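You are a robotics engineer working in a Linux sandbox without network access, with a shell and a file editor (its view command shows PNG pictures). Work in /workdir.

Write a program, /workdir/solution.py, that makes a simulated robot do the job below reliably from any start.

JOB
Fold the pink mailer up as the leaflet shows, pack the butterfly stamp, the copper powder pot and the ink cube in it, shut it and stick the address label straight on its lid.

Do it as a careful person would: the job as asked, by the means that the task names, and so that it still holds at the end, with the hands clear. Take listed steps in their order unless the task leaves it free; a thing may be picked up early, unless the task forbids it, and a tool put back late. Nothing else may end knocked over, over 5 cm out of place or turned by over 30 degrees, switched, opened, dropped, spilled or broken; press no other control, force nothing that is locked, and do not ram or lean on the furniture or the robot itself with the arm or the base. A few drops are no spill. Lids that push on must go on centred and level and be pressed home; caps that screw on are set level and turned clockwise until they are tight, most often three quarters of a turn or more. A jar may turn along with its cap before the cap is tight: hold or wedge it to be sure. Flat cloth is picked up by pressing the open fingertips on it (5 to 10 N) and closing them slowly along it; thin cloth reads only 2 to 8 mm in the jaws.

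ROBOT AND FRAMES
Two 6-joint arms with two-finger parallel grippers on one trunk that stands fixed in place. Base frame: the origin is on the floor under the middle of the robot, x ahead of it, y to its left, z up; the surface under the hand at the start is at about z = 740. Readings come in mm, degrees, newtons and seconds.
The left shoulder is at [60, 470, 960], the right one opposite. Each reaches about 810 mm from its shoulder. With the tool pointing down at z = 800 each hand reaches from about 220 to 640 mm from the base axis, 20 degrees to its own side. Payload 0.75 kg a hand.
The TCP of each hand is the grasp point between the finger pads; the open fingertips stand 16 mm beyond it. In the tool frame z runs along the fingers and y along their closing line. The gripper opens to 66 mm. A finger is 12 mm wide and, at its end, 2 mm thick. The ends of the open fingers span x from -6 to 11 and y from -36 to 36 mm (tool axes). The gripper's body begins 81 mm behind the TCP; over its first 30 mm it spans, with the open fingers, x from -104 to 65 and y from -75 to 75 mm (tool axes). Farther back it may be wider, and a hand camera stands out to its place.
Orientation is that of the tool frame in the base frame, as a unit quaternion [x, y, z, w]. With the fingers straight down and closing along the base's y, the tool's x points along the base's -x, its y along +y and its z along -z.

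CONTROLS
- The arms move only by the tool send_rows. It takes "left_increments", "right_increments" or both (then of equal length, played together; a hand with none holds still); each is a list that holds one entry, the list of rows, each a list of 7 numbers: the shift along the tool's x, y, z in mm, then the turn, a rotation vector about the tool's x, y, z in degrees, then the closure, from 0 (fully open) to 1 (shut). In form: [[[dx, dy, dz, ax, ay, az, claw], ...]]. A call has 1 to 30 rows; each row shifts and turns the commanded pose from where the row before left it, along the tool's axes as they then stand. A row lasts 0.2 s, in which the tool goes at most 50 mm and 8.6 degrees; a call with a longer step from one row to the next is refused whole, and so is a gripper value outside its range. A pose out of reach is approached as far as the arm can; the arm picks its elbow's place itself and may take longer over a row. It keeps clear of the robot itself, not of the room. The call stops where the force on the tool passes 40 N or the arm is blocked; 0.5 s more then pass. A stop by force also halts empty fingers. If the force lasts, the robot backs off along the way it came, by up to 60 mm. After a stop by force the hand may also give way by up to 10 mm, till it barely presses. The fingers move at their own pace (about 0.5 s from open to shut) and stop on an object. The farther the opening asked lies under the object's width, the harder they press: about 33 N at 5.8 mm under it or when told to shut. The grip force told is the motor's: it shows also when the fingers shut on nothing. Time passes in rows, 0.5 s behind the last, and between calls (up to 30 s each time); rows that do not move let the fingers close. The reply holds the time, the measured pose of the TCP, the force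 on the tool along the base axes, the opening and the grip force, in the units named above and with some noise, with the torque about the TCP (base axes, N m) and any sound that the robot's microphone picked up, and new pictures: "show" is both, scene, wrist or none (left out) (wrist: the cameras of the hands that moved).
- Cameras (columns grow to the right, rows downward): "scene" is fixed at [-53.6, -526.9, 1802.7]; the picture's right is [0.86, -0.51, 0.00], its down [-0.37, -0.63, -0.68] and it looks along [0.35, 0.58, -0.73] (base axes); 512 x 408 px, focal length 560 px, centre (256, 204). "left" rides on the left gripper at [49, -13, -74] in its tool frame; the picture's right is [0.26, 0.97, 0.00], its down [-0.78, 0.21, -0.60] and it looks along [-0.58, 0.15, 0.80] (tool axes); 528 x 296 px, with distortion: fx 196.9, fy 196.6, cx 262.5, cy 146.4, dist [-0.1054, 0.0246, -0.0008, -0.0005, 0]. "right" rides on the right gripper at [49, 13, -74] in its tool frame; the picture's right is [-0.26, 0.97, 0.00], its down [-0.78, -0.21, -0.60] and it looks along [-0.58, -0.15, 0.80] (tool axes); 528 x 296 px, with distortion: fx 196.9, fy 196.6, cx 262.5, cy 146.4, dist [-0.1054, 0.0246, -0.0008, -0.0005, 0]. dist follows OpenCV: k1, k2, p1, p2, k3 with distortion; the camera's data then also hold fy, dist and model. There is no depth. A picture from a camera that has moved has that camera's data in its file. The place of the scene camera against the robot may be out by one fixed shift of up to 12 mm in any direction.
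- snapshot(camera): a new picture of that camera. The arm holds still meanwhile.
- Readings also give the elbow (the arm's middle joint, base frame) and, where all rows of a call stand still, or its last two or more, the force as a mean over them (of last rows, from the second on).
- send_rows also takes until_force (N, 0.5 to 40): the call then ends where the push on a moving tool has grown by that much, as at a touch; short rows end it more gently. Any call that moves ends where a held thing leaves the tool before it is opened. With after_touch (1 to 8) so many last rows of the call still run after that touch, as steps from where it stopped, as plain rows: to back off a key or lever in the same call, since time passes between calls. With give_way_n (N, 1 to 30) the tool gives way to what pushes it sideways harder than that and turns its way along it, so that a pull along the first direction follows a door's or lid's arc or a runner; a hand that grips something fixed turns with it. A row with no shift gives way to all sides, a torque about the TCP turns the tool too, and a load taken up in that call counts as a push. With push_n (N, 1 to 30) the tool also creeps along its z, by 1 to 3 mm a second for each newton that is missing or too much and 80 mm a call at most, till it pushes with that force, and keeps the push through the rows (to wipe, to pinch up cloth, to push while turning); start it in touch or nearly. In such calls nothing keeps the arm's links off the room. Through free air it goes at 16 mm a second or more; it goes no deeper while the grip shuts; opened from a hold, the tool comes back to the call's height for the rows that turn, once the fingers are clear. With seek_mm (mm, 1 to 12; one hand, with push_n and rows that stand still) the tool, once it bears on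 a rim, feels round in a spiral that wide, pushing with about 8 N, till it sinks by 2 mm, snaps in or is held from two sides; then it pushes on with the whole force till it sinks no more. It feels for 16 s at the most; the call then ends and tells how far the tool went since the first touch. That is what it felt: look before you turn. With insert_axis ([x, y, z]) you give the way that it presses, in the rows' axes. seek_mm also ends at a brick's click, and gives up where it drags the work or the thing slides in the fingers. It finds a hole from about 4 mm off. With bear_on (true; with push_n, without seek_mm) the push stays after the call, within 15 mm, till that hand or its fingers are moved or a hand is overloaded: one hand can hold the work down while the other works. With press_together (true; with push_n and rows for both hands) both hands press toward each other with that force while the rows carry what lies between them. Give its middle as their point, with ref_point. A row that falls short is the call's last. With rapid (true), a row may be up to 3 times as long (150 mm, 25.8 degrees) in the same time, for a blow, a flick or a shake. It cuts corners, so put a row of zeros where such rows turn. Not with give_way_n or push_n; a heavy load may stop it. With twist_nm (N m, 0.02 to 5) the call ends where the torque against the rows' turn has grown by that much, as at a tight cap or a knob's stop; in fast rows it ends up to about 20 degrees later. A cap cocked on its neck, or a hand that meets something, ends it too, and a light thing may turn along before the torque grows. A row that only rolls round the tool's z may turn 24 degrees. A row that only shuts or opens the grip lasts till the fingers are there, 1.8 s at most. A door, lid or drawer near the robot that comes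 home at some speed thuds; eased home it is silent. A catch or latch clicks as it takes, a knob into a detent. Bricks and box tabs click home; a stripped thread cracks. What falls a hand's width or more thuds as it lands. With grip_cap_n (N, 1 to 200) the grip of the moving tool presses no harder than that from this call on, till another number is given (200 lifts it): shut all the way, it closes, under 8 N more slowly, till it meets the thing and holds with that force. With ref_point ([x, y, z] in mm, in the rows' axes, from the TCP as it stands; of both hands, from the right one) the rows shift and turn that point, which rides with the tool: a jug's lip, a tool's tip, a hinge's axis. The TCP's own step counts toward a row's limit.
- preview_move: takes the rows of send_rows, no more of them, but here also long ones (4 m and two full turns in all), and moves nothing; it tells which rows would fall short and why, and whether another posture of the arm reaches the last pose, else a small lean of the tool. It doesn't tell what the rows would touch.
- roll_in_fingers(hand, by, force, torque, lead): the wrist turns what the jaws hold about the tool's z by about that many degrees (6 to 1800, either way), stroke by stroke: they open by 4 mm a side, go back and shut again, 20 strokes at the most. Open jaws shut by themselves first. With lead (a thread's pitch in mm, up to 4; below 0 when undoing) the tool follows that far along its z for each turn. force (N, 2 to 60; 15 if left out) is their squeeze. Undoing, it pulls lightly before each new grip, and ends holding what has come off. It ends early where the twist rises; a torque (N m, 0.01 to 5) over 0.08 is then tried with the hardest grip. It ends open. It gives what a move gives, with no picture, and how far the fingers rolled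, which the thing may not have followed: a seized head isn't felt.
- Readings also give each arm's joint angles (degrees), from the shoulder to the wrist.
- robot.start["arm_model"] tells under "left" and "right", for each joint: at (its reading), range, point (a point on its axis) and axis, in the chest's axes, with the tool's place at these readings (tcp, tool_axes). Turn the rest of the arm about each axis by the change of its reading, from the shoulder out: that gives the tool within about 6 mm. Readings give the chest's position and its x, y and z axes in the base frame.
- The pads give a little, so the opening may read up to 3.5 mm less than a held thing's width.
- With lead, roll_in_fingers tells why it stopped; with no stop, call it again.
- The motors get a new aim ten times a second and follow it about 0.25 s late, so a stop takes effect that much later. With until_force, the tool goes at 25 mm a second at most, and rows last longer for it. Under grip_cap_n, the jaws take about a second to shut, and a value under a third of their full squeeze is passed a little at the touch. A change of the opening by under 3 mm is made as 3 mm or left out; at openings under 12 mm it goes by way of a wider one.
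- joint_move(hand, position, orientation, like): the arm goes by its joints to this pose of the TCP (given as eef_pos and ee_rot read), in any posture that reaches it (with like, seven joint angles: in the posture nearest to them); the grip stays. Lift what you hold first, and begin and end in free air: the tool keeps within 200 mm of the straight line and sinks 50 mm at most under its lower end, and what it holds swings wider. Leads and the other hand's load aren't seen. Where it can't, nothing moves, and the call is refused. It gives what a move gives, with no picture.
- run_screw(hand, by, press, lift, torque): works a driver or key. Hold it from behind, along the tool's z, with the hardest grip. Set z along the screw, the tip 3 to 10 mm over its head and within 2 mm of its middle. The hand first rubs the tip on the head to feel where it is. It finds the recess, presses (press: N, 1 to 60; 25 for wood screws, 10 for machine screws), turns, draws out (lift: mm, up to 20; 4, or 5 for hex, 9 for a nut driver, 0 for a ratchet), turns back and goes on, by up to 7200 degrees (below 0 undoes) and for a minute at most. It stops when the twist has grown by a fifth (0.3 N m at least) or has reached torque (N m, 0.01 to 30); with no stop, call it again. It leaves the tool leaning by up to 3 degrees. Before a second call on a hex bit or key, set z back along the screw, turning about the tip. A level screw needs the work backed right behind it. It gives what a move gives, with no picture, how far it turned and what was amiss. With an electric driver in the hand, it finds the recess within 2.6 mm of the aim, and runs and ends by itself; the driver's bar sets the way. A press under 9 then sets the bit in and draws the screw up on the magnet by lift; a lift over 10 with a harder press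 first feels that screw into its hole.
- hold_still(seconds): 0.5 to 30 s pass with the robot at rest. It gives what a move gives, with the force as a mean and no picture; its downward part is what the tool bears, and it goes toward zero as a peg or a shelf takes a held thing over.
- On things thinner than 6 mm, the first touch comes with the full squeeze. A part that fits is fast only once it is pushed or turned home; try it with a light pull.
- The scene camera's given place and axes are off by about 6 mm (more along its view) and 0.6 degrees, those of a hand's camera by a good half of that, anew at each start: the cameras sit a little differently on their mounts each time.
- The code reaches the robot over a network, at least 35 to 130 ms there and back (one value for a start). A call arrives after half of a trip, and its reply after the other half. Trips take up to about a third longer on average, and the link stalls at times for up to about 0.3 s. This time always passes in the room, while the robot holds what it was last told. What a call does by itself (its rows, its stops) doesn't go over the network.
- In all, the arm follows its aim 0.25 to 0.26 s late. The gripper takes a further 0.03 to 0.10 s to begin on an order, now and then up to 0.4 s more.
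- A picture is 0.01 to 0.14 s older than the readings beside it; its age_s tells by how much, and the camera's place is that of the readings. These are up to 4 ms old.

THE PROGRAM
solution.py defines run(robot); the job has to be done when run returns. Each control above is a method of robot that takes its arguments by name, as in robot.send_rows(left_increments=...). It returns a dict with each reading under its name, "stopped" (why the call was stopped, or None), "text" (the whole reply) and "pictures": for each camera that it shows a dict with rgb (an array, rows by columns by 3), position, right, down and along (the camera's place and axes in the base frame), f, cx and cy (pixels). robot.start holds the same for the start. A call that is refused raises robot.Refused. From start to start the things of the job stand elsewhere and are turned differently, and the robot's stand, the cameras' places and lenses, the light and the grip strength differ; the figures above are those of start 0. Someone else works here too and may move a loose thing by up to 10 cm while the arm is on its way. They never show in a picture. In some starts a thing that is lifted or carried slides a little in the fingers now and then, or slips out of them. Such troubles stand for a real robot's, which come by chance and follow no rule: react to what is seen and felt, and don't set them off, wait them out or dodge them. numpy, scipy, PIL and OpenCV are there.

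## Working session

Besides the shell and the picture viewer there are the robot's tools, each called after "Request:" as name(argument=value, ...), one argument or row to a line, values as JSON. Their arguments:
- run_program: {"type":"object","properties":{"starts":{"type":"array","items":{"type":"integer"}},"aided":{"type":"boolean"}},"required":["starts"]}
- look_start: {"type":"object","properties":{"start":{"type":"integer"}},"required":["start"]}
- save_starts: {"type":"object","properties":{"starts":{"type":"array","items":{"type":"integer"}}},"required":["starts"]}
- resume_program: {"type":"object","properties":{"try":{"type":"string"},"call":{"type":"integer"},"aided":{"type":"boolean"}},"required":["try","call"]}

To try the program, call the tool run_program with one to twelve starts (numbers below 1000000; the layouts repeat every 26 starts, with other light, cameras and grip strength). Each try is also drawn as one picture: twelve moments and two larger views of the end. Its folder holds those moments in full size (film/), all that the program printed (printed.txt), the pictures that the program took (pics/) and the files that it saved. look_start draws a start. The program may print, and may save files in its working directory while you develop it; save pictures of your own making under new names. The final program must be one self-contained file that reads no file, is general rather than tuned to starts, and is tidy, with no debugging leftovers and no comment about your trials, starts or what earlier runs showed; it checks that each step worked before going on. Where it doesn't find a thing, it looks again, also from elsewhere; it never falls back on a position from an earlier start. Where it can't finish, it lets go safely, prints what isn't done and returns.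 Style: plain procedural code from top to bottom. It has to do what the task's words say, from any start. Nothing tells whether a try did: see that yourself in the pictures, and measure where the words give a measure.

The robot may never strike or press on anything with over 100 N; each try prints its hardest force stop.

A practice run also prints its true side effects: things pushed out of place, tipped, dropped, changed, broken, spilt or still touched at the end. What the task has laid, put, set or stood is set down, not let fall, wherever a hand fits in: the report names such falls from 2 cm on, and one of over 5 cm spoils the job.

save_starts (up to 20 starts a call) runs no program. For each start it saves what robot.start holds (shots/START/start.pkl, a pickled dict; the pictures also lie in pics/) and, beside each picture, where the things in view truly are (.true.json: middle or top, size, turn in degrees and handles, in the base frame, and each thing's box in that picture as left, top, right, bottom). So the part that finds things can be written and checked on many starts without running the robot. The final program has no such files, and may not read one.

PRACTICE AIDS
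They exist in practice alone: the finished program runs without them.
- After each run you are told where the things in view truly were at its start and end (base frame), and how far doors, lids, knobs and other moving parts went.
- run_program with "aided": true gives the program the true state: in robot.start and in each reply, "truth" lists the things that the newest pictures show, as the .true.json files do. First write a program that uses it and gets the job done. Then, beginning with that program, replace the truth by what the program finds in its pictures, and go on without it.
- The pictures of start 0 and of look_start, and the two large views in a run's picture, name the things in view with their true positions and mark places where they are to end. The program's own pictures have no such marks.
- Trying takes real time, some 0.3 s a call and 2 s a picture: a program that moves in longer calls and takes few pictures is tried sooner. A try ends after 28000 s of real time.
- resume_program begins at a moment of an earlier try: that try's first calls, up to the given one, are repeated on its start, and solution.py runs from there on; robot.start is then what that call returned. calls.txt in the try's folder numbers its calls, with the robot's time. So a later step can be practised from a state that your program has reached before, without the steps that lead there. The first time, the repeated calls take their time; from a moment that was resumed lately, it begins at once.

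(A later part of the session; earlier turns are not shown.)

Request:
run_program(
  starts=[16,7,0,14,5,13],
  aided=true,
)

```text
start 16: the program ran to its end; ended at 293 s after 138 calls; force stops 3, the hardest at 46 N; side effects: none; picture: runs/062_start16/film.png
truly, at the start (base frame, mm): pink mailer middle [285.0, -89.0, 741.0], turned -92.0 degrees; butterfly stamp middle [455.0, 141.0, 752.0], turned -155.0 degrees; pink mailer inside top [289.0, -89.0, 743.0], turned -92.0 degrees; copper powder pot middle [325.0, 283.0, 758.0], turned 96.0 degrees; ink cube middle [526.0, 238.0, 750.0], turned 178.0 degrees; address label middle [413.0, -360.0, 815.0], turned -123.0 degrees; pink mailer back wall middle [363.0, -92.0, 741.0], turned to -0.0 degrees (shut 90.0, open 0.0); pink mailer right back ear middle [359.0, -199.0, 741.0], turned to 0.0 degrees (shut 90.0, open 0.0); pink mailer right outer wall middle [282.0, -204.0, 741.0], turned to -0.0 degrees (shut 90.0, open 0.0); pink mailer lid middle [440.0, -94.0, 741.0], turned to -0.0 degrees (shut 90.0, open 0.0); pink mailer right wall top middle [281.0, -234.0, 741.0], turned to -0.0 degrees (shut 90.0, open 0.0); pink mailer right lid wing middle [437.0, -190.0, 741.0], turned to 0.0 degrees (shut 90.0, open 0.0); pink mailer front wall middle [208.0, -87.0, 741.0], turned to 0.0 degrees (shut 90.0, open 0.0); pink mailer left inner wall middle [291.0, 84.0, 741.0], turned to 0.0 degrees (shut 90.0, open 0.0); pink mailer left back ear middle [365.0, 16.0, 741.0], turned to 0.0 degrees (shut 90.0, open 0.0); pink mailer right front ear middle [205.0, -194.0, 741.0], turned to -0.0 degrees (shut 90.0, open 0.0)
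truly, at the end (base frame, mm): pink mailer middle [290.0, -107.0, 741.0], turned -91.0 degrees; butterfly stamp middle [562.0, 152.0, 752.0], turned -120.0 degrees; pink mailer inside top [294.0, -107.0, 743.0], turned -91.0 degrees; copper powder pot middle [325.0, 283.0, 758.0], turned 96.0 degrees; ink cube middle [526.0, 238.0, 750.0], turned 178.0 degrees; address label middle [413.0, -360.0, 815.0], turned -123.0 degrees; pink mailer right front ear middle [212.0, -213.0, 742.0], turned to 0.0 degrees (shut 90.0, open 0.0); pink mailer left front ear middle [216.0, 1.0, 742.0], turned to 0.3 degrees (shut 90.0, open 0.0); pink mailer right wall top middle [288.0, -252.0, 742.0], turned to 0.0 degrees (shut 90.0, open 0.0); pink mailer left inner wall middle [293.0, 67.0, 742.0], turned to -0.0 degrees (shut 90.0, open 0.0); pink mailer right inner wall middle [287.0, -281.0, 742.0], turned to -0.0 degrees (shut 90.0, open 0.0); pink mailer right outer wall middle [288.0, -222.0, 742.0], turned to 0.0 degrees (shut 90.0, open 0.0); pink mailer left wall top middle [293.0, 38.0, 742.0], turned to 0.0 degrees (shut 90.0, open 0.0); pink mailer left outer wall middle [292.0, 8.0, 742.0], turned to 0.1 degrees (shut 90.0, open 0.0); pink mailer right back ear middle [365.0, -193.0, 764.0], turned to 91.9 degrees (shut 90.0, open 0.0); pink mailer front wall middle [213.0, -106.0, 742.0], turned to 0.1 degrees (shut 90.0, open 0.0)
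truly, parts that move: pink mailer back wall turns from 90 (shut) to 0 (open) degrees: -0 at the start, -0 to 0.2 on the way, 0 at the end; pink mailer right back ear turns from 90 (shut) to 0 (open) degrees: 0 at the start, 0 to 172 on the way, 91.9 at the end; pink mailer right outer wall turns from 90 (shut) to 0 (open) degrees: -0 at the start, -0 to 0.1 on the way, 0 at the end; pink mailer lid turns from 90 (shut) to 0 (open) degrees: -0 at the start, -0 to -0 on the way, 0 at the end; pink mailer right wall top turns from 90 (shut) to 0 (open) degrees: -0 at the start, -0 to -0 on the way, 0 at the end; pink mailer right lid wing turns from 90 (shut) to 0 (open) degrees: 0 at the start, 0 to 0.1 on the way, 0.1 at the end; pink mailer front wall turns from 90 (shut) to 0 (open) degrees: 0 at the start, 0 to 0.1 on the way, 0.1 at the end; pink mailer left inner wall turns from 90 (shut) to 0 (open) degrees: 0 at the start, 0 to 0 on the way, -0 at the end
left [-1.9 -0.4  0.2  5.   1.6 -0.8] [-2.  -2.9  2.8] [-0.1 -0.3  0. ]
right [ 0.  -0.8  0.6  1.1  0.1  2. ] [ 0.7  2.3 -0.3] [-0.8 -0.1  0. ]
calibrated on 12 of 12 chi 0.51
Trouble while trying to fold the back wall: stopped in row 5 (right hand): the force on the tool passed its limit at 40 N (the readings are from after the stop); the commanded pose is now the measured one
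Trouble while trying to fold the back wall: stopped in row 4 (right hand): the force on the tool passed its limit at 46 N (the readings are from after the stop); the commanded pose is now the measured one
Trouble while trying to fold the back wall: stopped in row 4 (right hand): the force on the tool passed its limit at 40 N (the readings are from after the stop); the commanded pose is now the measured one
FAILED step 5 could not fold the back wall at call 138: [ 287. -110.  -91.] Lbe=92 Rbe=92

start 7: the program ran to its end; ended at 529 s after 222 calls; force stops 0; side effects: kit box left back ear is still touched; picture: runs/062_start7/film.png
truly, at the start (base frame, mm): pink mailer middle [360.0, 17.0, 741.0], turned 120.0 degrees; butterfly stamp middle [434.0, 386.0, 752.0], turned -65.0 degrees; pink mailer inside top [356.0, 15.0, 743.0], turned 120.0 degrees; copper powder pot middle [304.0, 289.0, 758.0], turned 84.0 degrees; ink cube middle [406.0, 283.0, 750.0], turned 16.0 degrees; address label middle [497.0, -285.0, 815.0], turned -89.0 degrees; pink mailer back wall middle [292.0, -22.0, 741.0], turned to -0.0 degrees (shut 90.0, open 0.0); pink mailer lid middle [225.0, -60.0, 741.0], turned to -0.0 degrees (shut 90.0, open 0.0); pink mailer right back ear middle [240.0, 72.0, 741.0], turned to 0.0 degrees (shut 90.0, open 0.0); pink mailer left back ear middle [346.0, -115.0, 741.0], turned to 0.0 degrees (shut 90.0, open 0.0); pink mailer left lid wing middle [272.0, -144.0, 741.0], turned to 0.0 degrees (shut 90.0, open 0.0); pink mailer right outer wall middle [303.0, 117.0, 741.0], turned to -0.0 degrees (shut 90.0, open 0.0); pink mailer left outer wall middle [416.0, -83.0, 741.0], turned to -0.0 degrees (shut 90.0, open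 0.0); pink mailer tuck flap middle [162.0, -96.0, 741.0], turned to -0.0 degrees (shut 90.0, open 0.0); pink mailer front wall middle [427.0, 55.0, 741.0], turned to 0.0 degrees (shut 90.0, open 0.0); pink mailer right wall top middle [288.0, 143.0, 741.0], turned to 0.0 degrees (shut 90.0, open 0.0)
truly, at the end (base frame, mm): pink mailer middle [389.0, 43.0, 765.0], turned -92.0 degrees; butterfly stamp middle [434.0, 386.0, 752.0], turned -65.0 degrees; pink mailer inside top [393.0, 43.0, 765.0], turned -92.0 degrees; copper powder pot middle [304.0, 289.0, 758.0], turned 84.0 degrees; ink cube middle [406.0, 283.0, 750.0], turned 16.0 degrees; address label middle [497.0, -285.0, 815.0], turned -89.0 degrees; pink mailer left back ear middle [464.0, 125.0, 772.0], turned to 88.9 degrees (shut 90.0, open 0.0); pink mailer left outer wall middle [394.0, 158.0, 768.0], turned to 0.4 degrees (shut 90.0, open 0.0); pink mailer left lid wing middle [542.0, 133.0, 768.0], turned to 0.1 degrees (shut 90.0, open 0.0); pink mailer back wall middle [464.0, 41.0, 747.0], turned to 24.6 degrees (shut 90.0, open 0.0); pink mailer left wall top middle [395.0, 188.0, 770.0], turned to -0.1 degrees (shut 90.0, open 0.0); pink mailer left inner wall middle [396.0, 217.0, 771.0], turned to -0.2 degrees (shut 90.0, open 0.0); pink mailer lid middle [537.0, 37.0, 765.0], turned to 15.0 degrees (shut 90.0, open 0.0); pink mailer left front ear middle [322.0, 152.0, 796.0], turned to 0.0 degrees (shut 90.0, open 0.0); pink mailer front wall middle [317.0, 45.0, 793.0], turned to 0.2 degrees (shut 90.0, open 0.0); pink mailer tuck flap middle [606.0, 34.0, 788.0], turned to 1.1 degrees (shut 90.0, open 0.0)
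truly, parts that move: pink mailer back wall turns from 90 (shut) to 0 (open) degrees: -0 at the start, -0 to 53.7 on the way, 24.6 at the end; pink mailer lid turns from 90 (shut) to 0 (open) degrees: -0 at the start, -0 to 24.1 on the way, 15 at the end; pink mailer right back ear turns from 90 (shut) to 0 (open) degrees: 0 at the start, 0 to 172 on the way, 90.5 at the end; pink mailer left back ear turns from 90 (shut) to 0 (open) degrees: 0 at the start, 0 to 172 on the way, 88.9 at the end; pink mailer left lid wing turns from 90 (shut) to 0 (open) degrees: 0 at the start, 0 to 0.1 on the way, 0.1 at the end; pink mailer right outer wall turns from 90 (shut) to 0 (open) degrees: -0 at the start, -0 to 0.4 on the way, 0.3 at the end; pink mailer left outer wall turns from 90 (shut) to 0 (open) degrees: -0 at the start, -0 to 1.1 on the way, 0.4 at the end; pink mailer tuck flap turns from 90 (shut) to 0 (open) degrees: -0 at the start, -0 to 4.5 on the way, 1.1 at the end
left [ 0.1  0.4 -0.1 -1.   0.7 -1.9] [-1.2  0.  -1.8] [-0.2  0.   0. ]
right [ 0.1  0.4 -0.5 -0.9  1.8  2.4] [-3.7 -3.4  0.3] [ 0.4 -0.1  0. ]
calibrated on 12 of 12 chi 0.53
step 2 (turn the blank) took 6 tries
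FAILED step 5 could not fold the back wall at call 222: [382.  42. -92.] T=21 B=25 lid=15 Lbe=89 Rbe=90

start 0: the program ran to its end; ended at 366 s after 168 calls; force stops 0; side effects: kit box left back ear is still touched; picture: runs/062_start0/film.png
truly, at the start (base frame, mm): pink mailer middle [328.0, 163.0, 741.0], turned -86.0 degrees; butterfly stamp middle [546.0, 392.0, 752.0], turned 32.0 degrees; pink mailer inside top [332.0, 163.0, 743.0], turned -86.0 degrees; copper powder pot middle [277.0, 418.0, 758.0], turned -10.0 degrees; ink cube middle [353.0, 412.0, 750.0], turned 131.0 degrees; address label middle [466.0, -140.0, 815.0], turned -53.0 degrees; pink mailer left inner wall middle [316.0, 336.0, 741.0], turned to -0.0 degrees (shut 90.0, open 0.0); pink mailer left wall top middle [318.0, 307.0, 741.0], turned to -0.0 degrees (shut 90.0, open 0.0); pink mailer left back ear middle [397.0, 275.0, 741.0], turned to 0.0 degrees (shut 90.0, open 0.0); pink mailer left outer wall middle [320.0, 278.0, 741.0], turned to -0.0 degrees (shut 90.0, open 0.0); pink mailer right inner wall middle [340.0, -11.0, 741.0], turned to -0.0 degrees (shut 90.0, open 0.0); pink mailer right wall top middle [338.0, 18.0, 741.0], turned to -0.0 degrees (shut 90.0, open 0.0); pink mailer right front ear middle [259.0, 51.0, 741.0], turned to -0.0 degrees (shut 90.0, open 0.0); pink mailer right outer wall middle [336.0, 48.0, 741.0], turned to -0.0 degrees (shut 90.0, open 0.0); pink mailer left lid wing middle [476.0, 270.0, 741.0], turned to 0.0 degrees (shut 90.0, open 0.0); pink mailer left front ear middle [244.0, 265.0, 741.0], turned to -0.0 degrees (shut 90.0, open 0.0)
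truly, at the end (base frame, mm): pink mailer middle [373.0, 118.0, 768.0], turned -91.0 degrees; butterfly stamp middle [546.0, 392.0, 752.0], turned 32.0 degrees; pink mailer inside top [377.0, 118.0, 767.0], turned -91.0 degrees; copper powder pot middle [277.0, 418.0, 758.0], turned -10.0 degrees; ink cube middle [353.0, 412.0, 750.0], turned 131.0 degrees; address label middle [466.0, -140.0, 815.0], turned -53.0 degrees; pink mailer left back ear middle [447.0, 202.0, 773.0], turned to 88.5 degrees (shut 90.0, open 0.0); pink mailer left outer wall middle [375.0, 233.0, 772.0], turned to 0.7 degrees (shut 90.0, open 0.0); pink mailer left lid wing middle [525.0, 211.0, 757.0], turned to -0.0 degrees (shut 90.0, open 0.0); pink mailer back wall middle [447.0, 117.0, 747.0], turned to 23.6 degrees (shut 90.0, open 0.0); pink mailer left wall top middle [376.0, 263.0, 774.0], turned to -0.1 degrees (shut 90.0, open 0.0); pink mailer left inner wall middle [377.0, 292.0, 775.0], turned to -0.2 degrees (shut 90.0, open 0.0); pink mailer lid middle [522.0, 115.0, 753.0], turned to 7.1 degrees (shut 90.0, open 0.0); pink mailer left front ear middle [305.0, 225.0, 802.0], turned to 0.1 degrees (shut 90.0, open 0.0); pink mailer front wall middle [301.0, 118.0, 799.0], turned to 0.1 degrees (shut 90.0, open 0.0); pink mailer right front ear middle [300.0, 11.0, 794.0], turned to -0.0 degrees (shut 90.0, open 0.0)
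truly, parts that move: pink mailer left inner wall turns from 90 (shut) to 0 (open) degrees: -0 at the start, -0.2 to -0 on the way, -0.2 at the end; pink mailer left wall top turns from 90 (shut) to 0 (open) degrees: -0 at the start, -0.1 to 0.2 on the way, -0.1 at the end; pink mailer left back ear turns from 90 (shut) to 0 (open) degrees: 0 at the start, 0 to 172 on the way, 88.5 at the end; pink mailer left outer wall turns from 90 (shut) to 0 (open) degrees: -0 at the start, -0 to 0.7 on the way, 0.7 at the end; pink mailer right inner wall turns from 90 (shut) to 0 (open) degrees: -0 at the start, -0.1 to -0 on the way, -0.1 at the end; pink mailer right wall top turns from 90 (shut) to 0 (open) degrees: -0 at the start, -0 to 0.1 on the way, 0 at the end; pink mailer right front ear turns from 90 (shut) to 0 (open) degrees: -0 at the start, -0 to -0 on the way, -0 at the end; pink mailer right outer wall turns from 90 (shut) to 0 (open) degrees: -0 at the start, -0 to 0.7 on the way, 0.4 at the end
left [-0.7 -0.1  0.2  0.8  0.2 -7.7] [-2.5  2.4  4.3] [ 0.1 -0.2  0.1]
right [-1.3 -0.3 -0.2  4.2  0.4 -1. ] [-1.3 -0.9 -3.5] [ 0.1 -0.2 -0. ]
calibrated on 12 of 12 chi 1.37
FAILED step 5 could not fold the back wall at call 168: [370. 121. -91.] T=24 B=24 lid=7 Lbe=88 Rbe=91

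start 14: the program ran to its end; ended at 727 s after 377 calls; force stops 3, the hardest at 42 N; side effects: kit box right back ear is still touched; kit box right front ear is still touched; picture: runs/062_start14/film.png
truly, at the start (base frame, mm): pink mailer middle [333.0, -14.0, 741.0], turned -76.0 degrees; butterfly stamp middle [352.0, 253.0, 752.0], turned 50.0 degrees; pink mailer inside top [337.0, -13.0, 743.0], turned -76.0 degrees; copper powder pot middle [432.0, 247.0, 758.0], turned -67.0 degrees; ink cube middle [522.0, 238.0, 750.0], turned -45.0 degrees; address label middle [514.0, -321.0, 815.0], turned -128.0 degrees; pink mailer right outer wall middle [360.0, -126.0, 741.0], turned to -0.0 degrees (shut 90.0, open 0.0); pink mailer right wall top middle [367.0, -155.0, 741.0], turned to -0.0 degrees (shut 90.0, open 0.0); pink mailer right front ear middle [284.0, -136.0, 741.0], turned to -0.0 degrees (shut 90.0, open 0.0); pink mailer right back ear middle [433.0, -100.0, 741.0], turned to 0.0 degrees (shut 90.0, open 0.0); pink mailer right inner wall middle [374.0, -183.0, 741.0], turned to -0.0 degrees (shut 90.0, open 0.0); pink mailer front wall middle [258.0, -32.0, 741.0], turned to 0.0 degrees (shut 90.0, open 0.0); pink mailer back wall middle [409.0, 4.0, 741.0], turned to -0.0 degrees (shut 90.0, open 0.0); pink mailer right lid wing middle [507.0, -71.0, 741.0], turned to 0.0 degrees (shut 90.0, open 0.0); pink mailer lid middle [483.0, 22.0, 741.0], turned to -0.0 degrees (shut 90.0, open 0.0); pink mailer left outer wall middle [306.0, 98.0, 741.0], turned to -0.0 degrees (shut 90.0, open 0.0)
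truly, at the end (base frame, mm): pink mailer middle [408.0, -24.0, 741.0], turned -98.0 degrees; butterfly stamp middle [352.0, 253.0, 752.0], turned 50.0 degrees; pink mailer inside top [412.0, -24.0, 743.0], turned -98.0 degrees; copper powder pot middle [432.0, 247.0, 758.0], turned -67.0 degrees; ink cube middle [522.0, 238.0, 750.0], turned -45.0 degrees; address label middle [514.0, -321.0, 815.0], turned -128.0 degrees; pink mailer right back ear middle [424.0, -114.0, 766.0], turned to 83.9 degrees (shut 90.0, open 0.0); pink mailer right outer wall middle [392.0, -138.0, 742.0], turned to 0.8 degrees (shut 90.0, open 0.0); pink mailer right front ear middle [365.0, -112.0, 767.0], turned to 68.3 degrees (shut 90.0, open 0.0); pink mailer right wall top middle [388.0, -167.0, 742.0], turned to 0.1 degrees (shut 90.0, open 0.0); pink mailer right lid wing middle [442.0, -125.0, 845.0], turned to 0.0 degrees (shut 90.0, open 0.0); pink mailer right inner wall middle [384.0, -196.0, 743.0], turned to -0.1 degrees (shut 90.0, open 0.0); pink mailer back wall middle [458.0, -31.0, 768.0], turned to 92.2 degrees (shut 90.0, open 0.0); pink mailer front wall middle [357.0, -17.0, 768.0], turned to 89.3 degrees (shut 90.0, open 0.0); pink mailer lid middle [455.0, -30.0, 844.0], turned to 0.5 degrees (shut 90.0, open 0.0); pink mailer tuck flap middle [451.0, -30.0, 917.0], turned to -0.2 degrees (shut 90.0, open 0.0)
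truly, parts that move: pink mailer right outer wall turns from 90 (shut) to 0 (open) degrees: -0 at the start, -0 to 6.7 on the way, 0.8 at the end; pink mailer right wall top turns from 90 (shut) to 0 (open) degrees: -0 at the start, -0 to 0.2 on the way, 0.1 at the end; pink mailer right front ear turns from 90 (shut) to 0 (open) degrees: -0 at the start, -76.8 to 170.7 on the way, 68.3 at the end; pink mailer right back ear turns from 90 (shut) to 0 (open) degrees: 0 at the start, 0 to 172 on the way, 83.9 at the end; pink mailer right inner wall turns from 90 (shut) to 0 (open) degrees: -0 at the start, -0.1 to -0 on the way, -0.1 at the end; pink mailer front wall turns from 90 (shut) to 0 (open) degrees: 0 at the start, 0 to 160.6 on the way, 89.3 at the end; pink mailer back wall turns from 90 (shut) to 0 (open) degrees: -0 at the start, -0 to 92.5 on the way, 92.2 at the end; pink mailer right lid wing turns from 90 (shut) to 0 (open) degrees: 0 at the start, 0 to 0 on the way, 0 at the end
left [-0.2  0.1 -0.  -1.1  0.9 -2.8] [ 2.6 -0.1  1.9] [-0.1 -0.2  0. ]
right [-1.6 -0.2 -0.1  4.9  0.3  5.4] [-0.6  2.6 -1.4] [-0.2  0.2  0. ]
calibrated on 11 of 12 chi 0.56
step 5 (fold the back wall) took 3 tries
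Trouble while trying to roll the left side over: stopped in row 10 (left hand): the force on the tool passed its limit at 40 N (the readings are from after the stop); the commanded pose is now the measured one
Trouble while trying to roll the left side over: stopped in row 10 (left hand): the force on the tool passed its limit at 40 N (the readings are from after the stop); the commanded pose is now the measured one
Trouble while trying to roll the left side over: stopped in row 10 (left hand): the force on the tool passed its limit at 42 N (the readings are from after the stop); the commanded pose is now the measured one
FAILED step 12 could not roll the left side over at call 377: [408. -20. -98.] F=89 B=92 Lfe=87 Lbe=91 Lout=90 Ltop=90 Lin=44 Rfe=68 Rbe=84

start 5: the program ran to its end; ended at 326 s after 147 calls; force stops 0; side effects: kit box left back ear is still touched; picture: runs/062_start5/film.png
truly, at the start (base frame, mm): pink mailer middle [389.0, 17.0, 741.0], turned -90.0 degrees; butterfly stamp middle [602.0, 315.0, 752.0], turned -46.0 degrees; pink mailer inside top [393.0, 17.0, 743.0], turned -90.0 degrees; copper powder pot middle [434.0, 269.0, 758.0], turned 44.0 degrees; ink cube middle [339.0, 267.0, 750.0], turned 86.0 degrees; address label middle [443.0, -284.0, 815.0], turned -119.0 degrees; pink mailer left inner wall middle [388.0, 190.0, 741.0], turned to 0.0 degrees (shut 90.0, open 0.0); pink mailer left wall top middle [388.0, 161.0, 741.0], turned to -0.0 degrees (shut 90.0, open 0.0); pink mailer left outer wall middle [388.0, 132.0, 741.0], turned to -0.0 degrees (shut 90.0, open 0.0); pink mailer left back ear middle [465.0, 124.0, 741.0], turned to 0.0 degrees (shut 90.0, open 0.0); pink mailer left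 front ear middle [312.0, 123.0, 741.0], turned to -0.0 degrees (shut 90.0, open 0.0); pink mailer front wall middle [311.0, 16.0, 741.0], turned to 0.0 degrees (shut 90.0, open 0.0); pink mailer right front ear middle [313.0, -91.0, 741.0], turned to -0.0 degrees (shut 90.0, open 0.0); pink mailer left lid wing middle [543.0, 114.0, 741.0], turned to 0.0 degrees (shut 90.0, open 0.0); pink mailer right outer wall middle [390.0, -98.0, 741.0], turned to -0.0 degrees (shut 90.0, open 0.0); pink mailer right wall top middle [390.0, -128.0, 741.0], turned to -0.0 degrees (shut 90.0, open 0.0)
truly, at the end (base frame, mm): pink mailer middle [384.0, 24.0, 764.0], turned -92.0 degrees; butterfly stamp middle [602.0, 315.0, 752.0], turned -46.0 degrees; pink mailer inside top [388.0, 23.0, 764.0], turned -92.0 degrees; copper powder pot middle [434.0, 269.0, 758.0], turned 44.0 degrees; address label middle [443.0, -284.0, 815.0], turned -119.0 degrees; pink mailer left back ear middle [458.0, 106.0, 771.0], turned to 88.9 degrees (shut 90.0, open 0.0); pink mailer left outer wall middle [388.0, 138.0, 767.0], turned to 0.5 degrees (shut 90.0, open 0.0); pink mailer left lid wing middle [538.0, 115.0, 754.0], turned to -0.0 degrees (shut 90.0, open 0.0); pink mailer back wall middle [459.0, 22.0, 747.0], turned to 25.3 degrees (shut 90.0, open 0.0); pink mailer left wall top middle [389.0, 168.0, 768.0], turned to -0.2 degrees (shut 90.0, open 0.0); pink mailer left inner wall middle [390.0, 197.0, 769.0], turned to -0.1 degrees (shut 90.0, open 0.0); pink mailer lid middle [535.0, 19.0, 752.0], turned to 0.1 degrees (shut 90.0, open 0.0); pink mailer front wall middle [312.0, 25.0, 793.0], turned to 0.0 degrees (shut 90.0, open 0.0); pink mailer right back ear middle [453.0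, -63.0, 767.0], turned to 91.4 degrees (shut 90.0, open 0.0); pink mailer tuck flap middle [607.0, 16.0, 757.0], turned to -0.0 degrees (shut 90.0, open 0.0); pink mailer right front ear middle [309.0, -82.0, 790.0], turned to 0.0 degrees (shut 90.0, open 0.0)
truly, parts that move: pink mailer left inner wall turns from 90 (shut) to 0 (open) degrees: 0 at the start, -0.1 to 0 on the way, -0.1 at the end; pink mailer left wall top turns from 90 (shut) to 0 (open) degrees: -0 at the start, -0.2 to -0 on the way, -0.2 at the end; pink mailer left outer wall turns from 90 (shut) to 0 (open) degrees: -0 at the start, -0 to 1.6 on the way, 0.5 at the end; pink mailer left back ear turns from 90 (shut) to 0 (open) degrees: 0 at the start, 0 to 172 on the way, 88.9 at the end; pink mailer left front ear turns from 90 (shut) to 0 (open) degrees: -0 at the start, -0 to -0 on the way, 0 at the end; pink mailer front wall turns from 90 (shut) to 0 (open) degrees: 0 at the start, 0 to 0.1 on the way, 0 at the end; pink mailer right front ear turns from 90 (shut) to 0 (open) degrees: -0 at the start, -0 to -0 on the way, 0 at the end; pink mailer left lid wing turns from 90 (shut) to 0 (open) degrees: 0 at the start, 0 to 0 on the way, -0 at the end
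left [-0.8 -0.6  0.3  2.8 -0.2 -1.5] [ 7.  -3.  -3.3] [-0.1 -0.   0. ]
right [-0.1 -0.3  0.3  0.  -0.1  0.9] [1.2 1.2 1.8] [-0.2 -0.2  0. ]
calibrated on 12 of 12 chi 0.39
FAILED step 5 could not fold the back wall at call 147: [380.  22. -92.] T=22 B=25 Lbe=89 Rbe=91

start 13: the program ran to its end; ended at 416 s after 183 calls; force stops 0; side effects: kit box left back ear is still touched; picture: runs/062_start13/film.png
truly, at the start (base frame, mm): pink mailer middle [365.0, 93.0, 741.0], turned -110.0 degrees; butterfly stamp middle [443.0, 388.0, 752.0], turned -125.0 degrees; pink mailer inside top [368.0, 92.0, 743.0], turned -110.0 degrees; copper powder pot middle [535.0, 223.0, 758.0], turned 39.0 degrees; ink cube middle [344.0, 403.0, 750.0], turned -111.0 degrees; address label middle [472.0, -217.0, 815.0], turned -102.0 degrees; pink mailer right wall top middle [316.0, -43.0, 741.0], turned to -0.0 degrees (shut 90.0, open 0.0); pink mailer right outer wall middle [326.0, -15.0, 741.0], turned to -0.0 degrees (shut 90.0, open 0.0); pink mailer right inner wall middle [306.0, -71.0, 741.0], turned to -0.0 degrees (shut 90.0, open 0.0); pink mailer right front ear middle [256.0, 18.0, 741.0], turned to -0.0 degrees (shut 90.0, open 0.0); pink mailer right back ear middle [401.0, -34.0, 741.0], turned to 0.0 degrees (shut 90.0, open 0.0); pink mailer left inner wall middle [423.0, 257.0, 741.0], turned to -0.0 degrees (shut 90.0, open 0.0); pink mailer left wall top middle [413.0, 229.0, 741.0], turned to -0.0 degrees (shut 90.0, open 0.0); pink mailer front wall middle [291.0, 119.0, 741.0], turned to 0.0 degrees (shut 90.0, open 0.0); pink mailer left outer wall middle [403.0, 201.0, 741.0], turned to -0.0 degrees (shut 90.0, open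 0.0); pink mailer left front ear middle [329.0, 220.0, 741.0], turned to -0.0 degrees (shut 90.0, open 0.0)
truly, at the end (base frame, mm): pink mailer middle [390.0, 70.0, 753.0], turned -92.0 degrees; butterfly stamp middle [443.0, 388.0, 752.0], turned -125.0 degrees; pink mailer inside top [395.0, 70.0, 754.0], turned -92.0 degrees; copper powder pot middle [535.0, 223.0, 758.0], turned 39.0 degrees; ink cube middle [344.0, 403.0, 750.0], turned -111.0 degrees; address label middle [472.0, -217.0, 815.0], turned -102.0 degrees; pink mailer left back ear middle [461.0, 152.0, 772.0], turned to 89.8 degrees (shut 90.0, open 0.0); pink mailer left outer wall middle [395.0, 185.0, 754.0], turned to 0.2 degrees (shut 90.0, open 0.0); pink mailer left lid wing middle [543.0, 160.0, 774.0], turned to 0.0 degrees (shut 90.0, open 0.0); pink mailer back wall middle [466.0, 67.0, 751.0], turned to 29.2 degrees (shut 90.0, open 0.0); pink mailer left wall top middle [396.0, 215.0, 754.0], turned to -0.1 degrees (shut 90.0, open 0.0); pink mailer left inner wall middle [397.0, 244.0, 754.0], turned to -0.1 degrees (shut 90.0, open 0.0); pink mailer lid middle [539.0, 64.0, 773.0], turned to -0.4 degrees (shut 90.0, open 0.0); pink mailer left front ear middle [319.0, 180.0, 769.0], turned to 0.0 degrees (shut 90.0, open 0.0); pink mailer front wall middle [314.0, 72.0, 769.0], turned to 0.1 degrees (shut 90.0, open 0.0); pink mailer right back ear middle [455.0, -17.0, 771.0], turned to 91.4 degrees (shut 90.0, open 0.0)
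truly, parts that move: pink mailer right wall top turns from 90 (shut) to 0 (open) degrees: -0 at the start, -0 to 0.2 on the way, 0.2 at the end; pink mailer right outer wall turns from 90 (shut) to 0 (open) degrees: -0 at the start, -0 to 0.3 on the way, 0.3 at the end; pink mailer right inner wall turns from 90 (shut) to 0 (open) degrees: -0 at the start, -0 to -0 on the way, 0 at the end; pink mailer right front ear turns from 90 (shut) to 0 (open) degrees: -0 at the start, -0 to 0.3 on the way, 0.3 at the end; pink mailer right back ear turns from 90 (shut) to 0 (open) degrees: 0 at the start, 0 to 172 on the way, 91.4 at the end; pink mailer left inner wall turns from 90 (shut) to 0 (open) degrees: -0 at the start, -0.1 to -0 on the way, -0.1 at the end; pink mailer left wall top turns from 90 (shut) to 0 (open) degrees: -0 at the start, -0.1 to 0.2 on the way, -0.1 at the end; pink mailer front wall turns from 90 (shut) to 0 (open) degrees: 0 at the start, 0 to 0.1 on the way, 0.1 at the end
left [-0.4 -0.5  0.2  1.1  0.3  1.5] [-0.6 -0.6  0.6] [ 0.2  0.4 -0. ]
right [-0.6 -0.1  0.4  1.1 -0.1  2. ] [-0.  -3.6 -2.7] [ 0.2 -0.3  0. ]
calibrated on 12 of 12 chi 0.37
step 2 (turn the blank) took 3 tries
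FAILED step 5 could not fold the back wall at call 183: [388.  70. -91.] T=12 B=29 Lbe=90 Rbe=91
```

```bash
cd /workdir && cat src/a_motion.py
```

```text
"""Fold the pink mailer, pack the stamp, the pot and the ink cube, shut the lid and stick the label on.

The mailer's own frame has its origin in the middle of the base, u across the width and v toward the lid.
"""
import re

import cv2
import numpy as np
from scipy.optimize import least_squares
from scipy.spatial import cKDTree
from scipy.spatial.transform import Rotation

HANDS = ('left', 'right')
SIDE = {'left': -1, 'right': 1}
JOINTS = [0, 1, 3, 4, 5, 6]
STIFFNESS = np.array([137, 210, 315, 51, 106, 20]) * 1000.0  # N mm per radian
TABLE = 740.0
CARD = 2.8
TIP = np.array([4.0, 0.0, 16.0])  # between the fingertips, in the tool's frame
UP = np.array([0.0, 0.0, 1.0])
LID = 54.5  # v of the upright lid
LABEL_U = 22.0  # u of the label's middle on the lid
STAMP, POT, CUBE, LABEL = 'butterfly stamp', 'copper powder pot', 'ink cube', 'address label'
# size, place in the tray (u, v), the hand's pitch, and the fingertips' height and lead over the thing's middle
ITEMS = {STAMP: dict(size=np.array([50.0, 40, 24]), goal=(31, 0), pitch=22, grip=7, ahead=0),
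         POT: dict(size=np.array([44.0, 44, 36]), goal=(-31, 21), pitch=35, grip=14, ahead=7),
         CUBE: dict(size=np.array([36.0, 36, 21]), goal=(-28, -24), pitch=19, grip=7, ahead=8)}
FEEDER = [((0, 40, -38), (58, 53, 38)), ((0, -29, -2), (36, 17, 3))]  # boxes (middle, half size) in the label's frame
STAGES = ('left', 'right', 'back', 'front', 'right ear', 'left ear', 'left side', 'right side', 'tray')
S = {}  # all that is known of the robot, the mailer and the other things


class Failed(Exception):
    """A move or a step did not work."""


# ---------------------------------------------------------------- geometry and kinematics

def rotv(v):
    a = float(np.sqrt(v[0] * v[0] + v[1] * v[1] + v[2] * v[2]))
    if a < 1e-12:
        return np.eye(3)
    x, y, z = v[0] / a, v[1] / a, v[2] / a
    c, s = np.cos(a), np.sin(a)
    k = 1 - c
    return np.array([[c + x * x * k, x * y * k - z * s, x * z * k + y * s],
                     [x * y * k + z * s, c + y * y * k, y * z * k - x * s],
                     [x * z * k - y * s, y * z * k + x * s, c + z * z * k]])


def logr(R):
    return Rotation.from_matrix(R).as_rotvec()


def Rz(angle):
    return rotv([0, 0, np.radians(angle)])


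def sin(angle):
    return np.sin(np.radians(angle))


def cos(angle):
    return np.cos(np.radians(angle))


def wrap(angle):
    return (angle + 180) % 360 - 180


def heading(azimuth):
    return np.array([cos(azimuth), sin(azimuth), 0])


def square(M):
    U, _, V = np.linalg.svd(np.asarray(M, float))
    return U @ V


def other(h):
    return HANDS[1 - HANDS.index(h)]


def fk(arm, q):
    """Place and axes of the tool, and a point and the direction of each joint's axis."""
    R, t, points, axes = np.eye(3), np.zeros(3), [], []
    for i in range(6):
        p, a = R @ arm['point'][i] + t, R @ arm['axis'][i]
        points.append(p)
        axes.append(a)
        Q = rotv(a * (q[i] - arm['at'][i]))
        R, t = Q @ R, Q @ (t - p) + p
    return R @ arm['tcp'] + t, R @ arm['axes'], np.array(points), np.array(axes)


def ik(arm, p, R, q):
    """Joint angles near q for a pose, and by how much they miss it."""
    q = np.array(q, float)
    for _ in range(60):
        p0, R0, points, axes = fk(arm, q)
        e = np.r_[p - p0, 200 * logr(R @ R0.T)]
        if np.linalg.norm(e) < 0.03:
            break
        J = np.vstack([np.cross(axes, p0 - points).T, 200 * axes.T])
        d = np.linalg.solve(J.T @ J + 10 * np.eye(6), J.T @ e)
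        q = np.clip(q + d * min(1, 0.3 / np.abs(d).max()), arm['range'][:, 0], arm['range'][:, 1])
    return q, np.linalg.norm(e)


def tips_at(arm, p, q):
    """The joint angles q with the first three changed so that the fingertips are at p."""
    q = q.copy()
    for _ in range(5):
        tcp, R, points, axes = fk(arm, q)
        J = np.cross(axes[:3], tcp + R @ TIP - points[:3]).T
        q[:3] += np.linalg.solve(J.T @ J + 100 * np.eye(3), J.T @ (p - tcp - R @ TIP))
    return q


def posture(h, p, R):
    """Joint angles that put the fingertips at p, with the elbow up and the wrist bent down."""
    arm = S[h]
    d = p - 216 * R[:, 2] - arm['point'][1]
    seed = np.array([SIDE[h] * np.arctan2(d[1], d[0]), 0.4, 1.6, 0, 1.0, 0])
    _, R0, _, axes = fk(arm, seed)
    seed[5] = logr(R0.T @ R)[2] * (axes[5] @ R0[:, 2])
    q, miss = ik(dict(arm, range=arm['range'] * [[1], [1], [1], [1], [1], [3]]), p - R @ TIP, R, seed)
    q[5] = np.radians(wrap(np.degrees(q[5])))
    if miss > 1 or q[2] < np.radians(20) or abs(q[5]) > np.radians(171):
        raise Failed('the %s hand cannot reach %s' % (h, np.round(p)))
    return q


def hand_axes(azimuth, tilt, roll=0.0):
    """Tool leaning by `tilt` from plumb with its tip toward `azimuth`; roll 0 has the camera below the fingers."""
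    return Rz(azimuth) @ rotv([0, -np.radians(tilt), 0]) @ np.diag([-1.0, 1, -1]) @ Rz(roll)


def hand_balls(h, width):
    """The hand as balls (x, y, z, radius) in the tool's frame."""
    finger = ((4, 2, 11, 5), (3, 7, -10, 10), (2, 11, -38, 16), (0, 10, -65, 20))
    return np.array([(x, k * (width / 2 + y), z, r) for k in (-1, 1) for x, y, z, r in finger]
                    + [(0, -54, -102, 23), (0, 54, -102, 23), (0, -25, -104, 28), (0, 25, -104, 28),
                       (-78, 0, -112, 30), (-45, 0, -135, 25), (50, 13 * SIDE[h], -80, 16),
                       (30, 13 * SIDE[h], -100, 14), (0, 0, -140, 38), (0, 0, -190, 36)], float)


# ---------------------------------------------------------------- moving the soft arms

def take(reply):
    """Note what a reply tells."""
    S['reply'] = reply
    S['clicked'] = S['clicked'] or 'click' in reply['text']
    for h in HANDS:
        arm = S[h]
        arm['read'] = np.array(reply[h + '_eef_pos']), Rotation.from_quat(reply[h + '_ee_rot']).as_matrix()
        arm['q'] = ik(arm, *arm['read'], np.radians(np.array(reply[h + '_joint angles'])[JOINTS]))[0]
        arm['width'] = reply[h + '_gripper_width']
    return reply


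def setup(robot):
    S.clear()
    S.update(robot=robot, fold=dict.fromkeys(PANELS, 0.0), seen={}, clicked=False, carrying=False)
    S['label tilt'] = 45
    chest = np.array([0, 0, 960.0])
    for h in HANDS:
        model = robot.start['arm_model'][h]
        axis = np.array(model['axis'])[JOINTS]
        S[h] = dict(at=np.radians(np.array(model['at'])[JOINTS]), range=np.radians(np.array(model['range'])[JOINTS]),
                    point=np.array(model['point'])[JOINTS] + chest, axis=axis / np.linalg.norm(axis, axis=1)[:, None],
                    tcp=np.array(model['tcp']) + chest, axes=square(np.array(model['tool_axes']).T),
                    zero=np.zeros(6), mount=np.zeros(6), bias=np.zeros(6), way=np.zeros(6), press=0.0, holds=None)
    take(robot.start)
    for h in HANDS:
        S[h].update(cmd=S[h]['read'], aim=S[h]['q'].copy(), opening=min(66.0, S[h]['width']))


def where(h, point=TIP):
    """Where a point of the hand is, and the hand's axes."""
    p, R = fk(S[h], S[h]['q'] + S[h]['zero'])[:2]
    return p + R @ point, R


def aimed(h):
    """Where the fingertips were sent to, and the hand's axes."""
    p, R = fk(S[h], S[h]['aim'] + S[h]['zero'])[:2]
    return p + R @ TIP, R


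def fingertip(R, width, finger):
    """The inner edge of the lower (1) or upper (-1) fingertip in the tool's frame."""
    return TIP - [0, finger * np.sign(R[2, 1]) * width / 2, 0]


def key(p, R, width=None, press=0.0, finger=0):
    """A pose with the opening and the downward force wanted there; p places the middle of the tips or one of them."""
    if finger:
        p = p - R @ (fingertip(R, width, finger) - TIP)
    return np.asarray(p, float), R, width, float(press)


def between(h, keys, step, turn):
    """One key for each row on the way from the hand's aim through the given keys."""
    way, marks = [aimed(h) + (S[h]['opening'], S[h]['press'])], [0.0]
    for p, R, width, press in keys:
        p0, R0, width0, press0 = way[-1]
        way.append((p, R, width0 if width is None else width, press))
        marks.append(marks[-1] + max(np.linalg.norm(p - p0) / step, np.degrees(np.linalg.norm(logr(R0.T @ R))) / turn,
                                     abs(press - press0) / 2.5, 1e-6))
    times = list(np.linspace(0, marks[-1], int(np.ceil(marks[-1])) + 1)[1:])
    if len(times) > 2 and step > 8:
        times[-1:] = marks[-1] - np.array([0.45, 0.15, 0.04, 0])
    rows = []
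    for t in times:
        i = int(np.clip(np.searchsorted(marks, t), 1, len(marks) - 1))
        a, b, f = way[i - 1], way[i], (t - marks[i - 1]) / (marks[i] - marks[i - 1])
        rows.append((a[0] + f * (b[0] - a[0]), a[1] @ rotv(f * logr(a[1].T @ b[1])),
                     a[2] + f * (b[2] - a[2]), a[3] + f * (b[3] - a[3])))
    return rows


def solve(h, keys):
    """Joint readings, opening and press for each of a run of close keys."""
    arm, path = S[h], []
    q = arm['aim'] + arm['zero']
    for p, R, width, press in keys:
        before = q[3]
        q, miss = ik(arm, p - R @ TIP, R, q)
        spin = q[3] - before - np.clip(q[3] - before, -0.15, 0.15)
        if abs(q[4]) < 0.2:  # the wrist is nearly straight: lean a little rather than spin the forearm
            q, miss = tips_at(arm, p, q + [0, 0, 0, -spin, q[4] * (np.cos(spin) - 1), spin]), 0
        if miss > 1 or q[2] < np.radians(20):
            raise Failed('the %s hand cannot reach %s' % (h, np.round(p)))
        path.append((q - arm['zero'], width, press))
    return path


def wind_up(arm, q, press):
    """How far the joints must be led beyond q for the fingertips to press down with that force."""
    p, R, points, axes = fk(arm, q)
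    return np.cross(axes, p + R @ TIP - points) @ (-press * UP) / STIFFNESS


def give(h, force):
    """How far the fingertips must be led beyond a place to push there with that force."""
    p, R, points, axes = fk(S[h], S[h]['aim'])
    J = np.cross(axes, p + R @ TIP - points)
    return J.T @ (J @ force / STIFFNESS)


def friction(arm, q):
    """How far each joint trails its command."""
    p, _, points, _ = fk(arm, q)
    reach = np.linalg.norm((points[4] - points[1])[:2]) + 0.3 * np.linalg.norm((p - points[1])[:2])
    return np.radians([0.19, 0.0015 * reach - 0.02, 0.43, 0.14, 0.24, 0.21])


def commands(h, path):
    """Commanded poses and closures along a path, with the joints' friction and the wanted press fed forward."""
    arm = S[h]
    goals, last = [], arm['aim'] + wind_up(arm, arm['aim'], arm['press'])
    for aim, width, press in path:
        q = aim + wind_up(arm, aim, press)
        arm['way'] = np.clip(arm['way'] + np.degrees(q - last) / 0.05, -1, 1)
        lead = arm['bias'] + arm['way'] * friction(arm, aim)
        claw = float(np.clip(1 - width / 66, 0, 1))
        if not goals:
            goals.append(fk(arm, last + lead)[:2] + (claw,))
        goals.append(fk(arm, q + lead)[:2] + (claw,))
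        arm.update(aim=aim.copy(), opening=width, press=press)
        last = q
    return goals


def rows_to(h, p, R, claw):
    """Rows that take the commanded pose to a goal."""
    p0, R0 = S[h]['cmd']
    turn = logr(R0.T @ R)
    n = int(max(1, np.ceil(np.linalg.norm(p - p0) / 49), np.ceil(np.degrees(np.linalg.norm(turn)) / 8.5)))
    S[h]['cmd'] = (p, R)
    return [np.r_[(R0 @ rotv(turn * i / n)).T @ (p - p0) / n, np.degrees(turn) / n, claw].tolist() for i in range(n)]


def learn(arm, share):
    """Take a share of what the joints fall short of their aim as their bias."""
    error = np.clip(arm['bias'] + share * (arm['aim'] - arm['q']), -0.04, 0.04) - arm['bias']
    arm.update(bias=arm['bias'] + error, aim=arm['aim'] - error)


def play(paths, free=False):
    """Send equally long paths of one or both hands. A move through free air teaches the joints' bias."""
    before = {h: S[h]['q'].copy() for h in paths}
    goals = {h: commands(h, path) for h, path in paths.items()}
    k, n = 0, max(len(g) for g in goals.values())
    while k < n:
        rows, index = {h: [] for h in paths}, []
        while k < n and len(index) < 25:
            group = {h: rows_to(h, *goals[h][k]) for h in paths}
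            m = max(len(g) for g in group.values())
            for h, g in group.items():
                rows[h] += g + [[0.0] * 6 + g[-1][6:]] * (m - len(g))
            index += [k] * m
            k += 1
        stopped = take(S['robot'].send_rows(**{h + '_increments': [r] for h, r in rows.items()}))['stopped']
        if stopped:
            row = re.search(r'row (\d+)', stopped)
            harmless = row and 'left the tool' in stopped and not S['carrying']
            for h in HANDS:
                S[h]['cmd'] = S[h]['read']
            if not harmless:
                for h in paths:
                    S[h].update(aim=S[h]['q'].copy(), way=np.zeros(6), press=0.0)
                raise Failed(stopped)
            k = index[int(row.group(1)) - 1]
    for h in paths:
        arm = S[h]
        if abs(arm['q'][3] - arm['aim'][3]) > 0.3:
            arm['aim'] = ik(arm, *fk(arm, arm['aim'])[:2], arm['q'])[0]
        if free:
            learn(arm, 0.8 * (np.abs(arm['way']) > 0.99) * ((arm['q'] - before[h]) * arm['way'] > np.radians(0.1)))


def glide(h, keys, step=5.0, turn=5.0, free=False):
    """Move on straight lines through keys, by at most `step` mm and `turn` degrees a row."""
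    play({h: solve(h, between(h, keys, step, turn))}, free)


def travel(h, goal):
    """Go through free air to a key, the tips on the straight line, the wrist turning by its joints."""
    arm = S[h]
    p, R, width, _ = goal
    q0, q1, p0 = arm['aim'] + arm['zero'], posture(h, p, R), aimed(h)[0]
    n = int(np.ceil(max(np.linalg.norm(p - p0) / 35, np.degrees(np.abs(q1 - q0).max()) / 7, 1)))
    path = []
    for t in np.r_[np.arange(1, n), n - 0.45, n - 0.15, n - 0.04, n] / n:
        q = q0 + t * (q1 - q0)
        line = tips_at(arm, p0 + t * (p - p0), q)
        q = line if np.abs(line - q).max() < 0.6 and line[2] > np.radians(20) else q
        path.append((q - arm['zero'], arm['opening'] if width is None else width, 0.0))
    play({h: path}, True)


def settle(h, goal):
    """Glide through free air to a key and make up for what the joints fall short."""
    glide(h, [goal], 15, 7, True)
    for _ in range(2):
        if np.linalg.norm(where(h)[0] - goal[0]) > 1.5:
            learn(S[h], 0.5)
            glide(h, [goal], 4, 2, True)


def over(goal, height):
    """The key straight above another, at least at that height over the table."""
    return (np.r_[goal[0][:2], max(TABLE + height, goal[0][2])],) + goal[1:3] + (0.0,)


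def rise(h, height=110.0):
    here = key(*aimed(h))
    if S[h]['press'] or here[0][2] < TABLE + height - 5:
        glide(h, [here, over(here, height)], 15, free=True)


def descend(h, goal, height=110.0):
    """Travel at a height to the place above a key and come down on it."""
    rise(h, height)
    travel(h, over(goal, height))
    settle(h, goal)


def grip(h, width, **options):
    S[h]['opening'] = width
    take(S['robot'].send_rows(**{h + '_increments': [[[0.0] * 6 + [1 - width / 66]] * 2]}, **options))


def let_go(h, width=26, back=60):
    """Open the fingers and draw them back along their length."""
    p, R = aimed(h)
    glide(h, [key(p, R)])
    grip(h, width, grip_cap_n=200)
    S[h]['holds'] = None
    glide(h, [key(p - back * R[:, 2], R)], 15)
```

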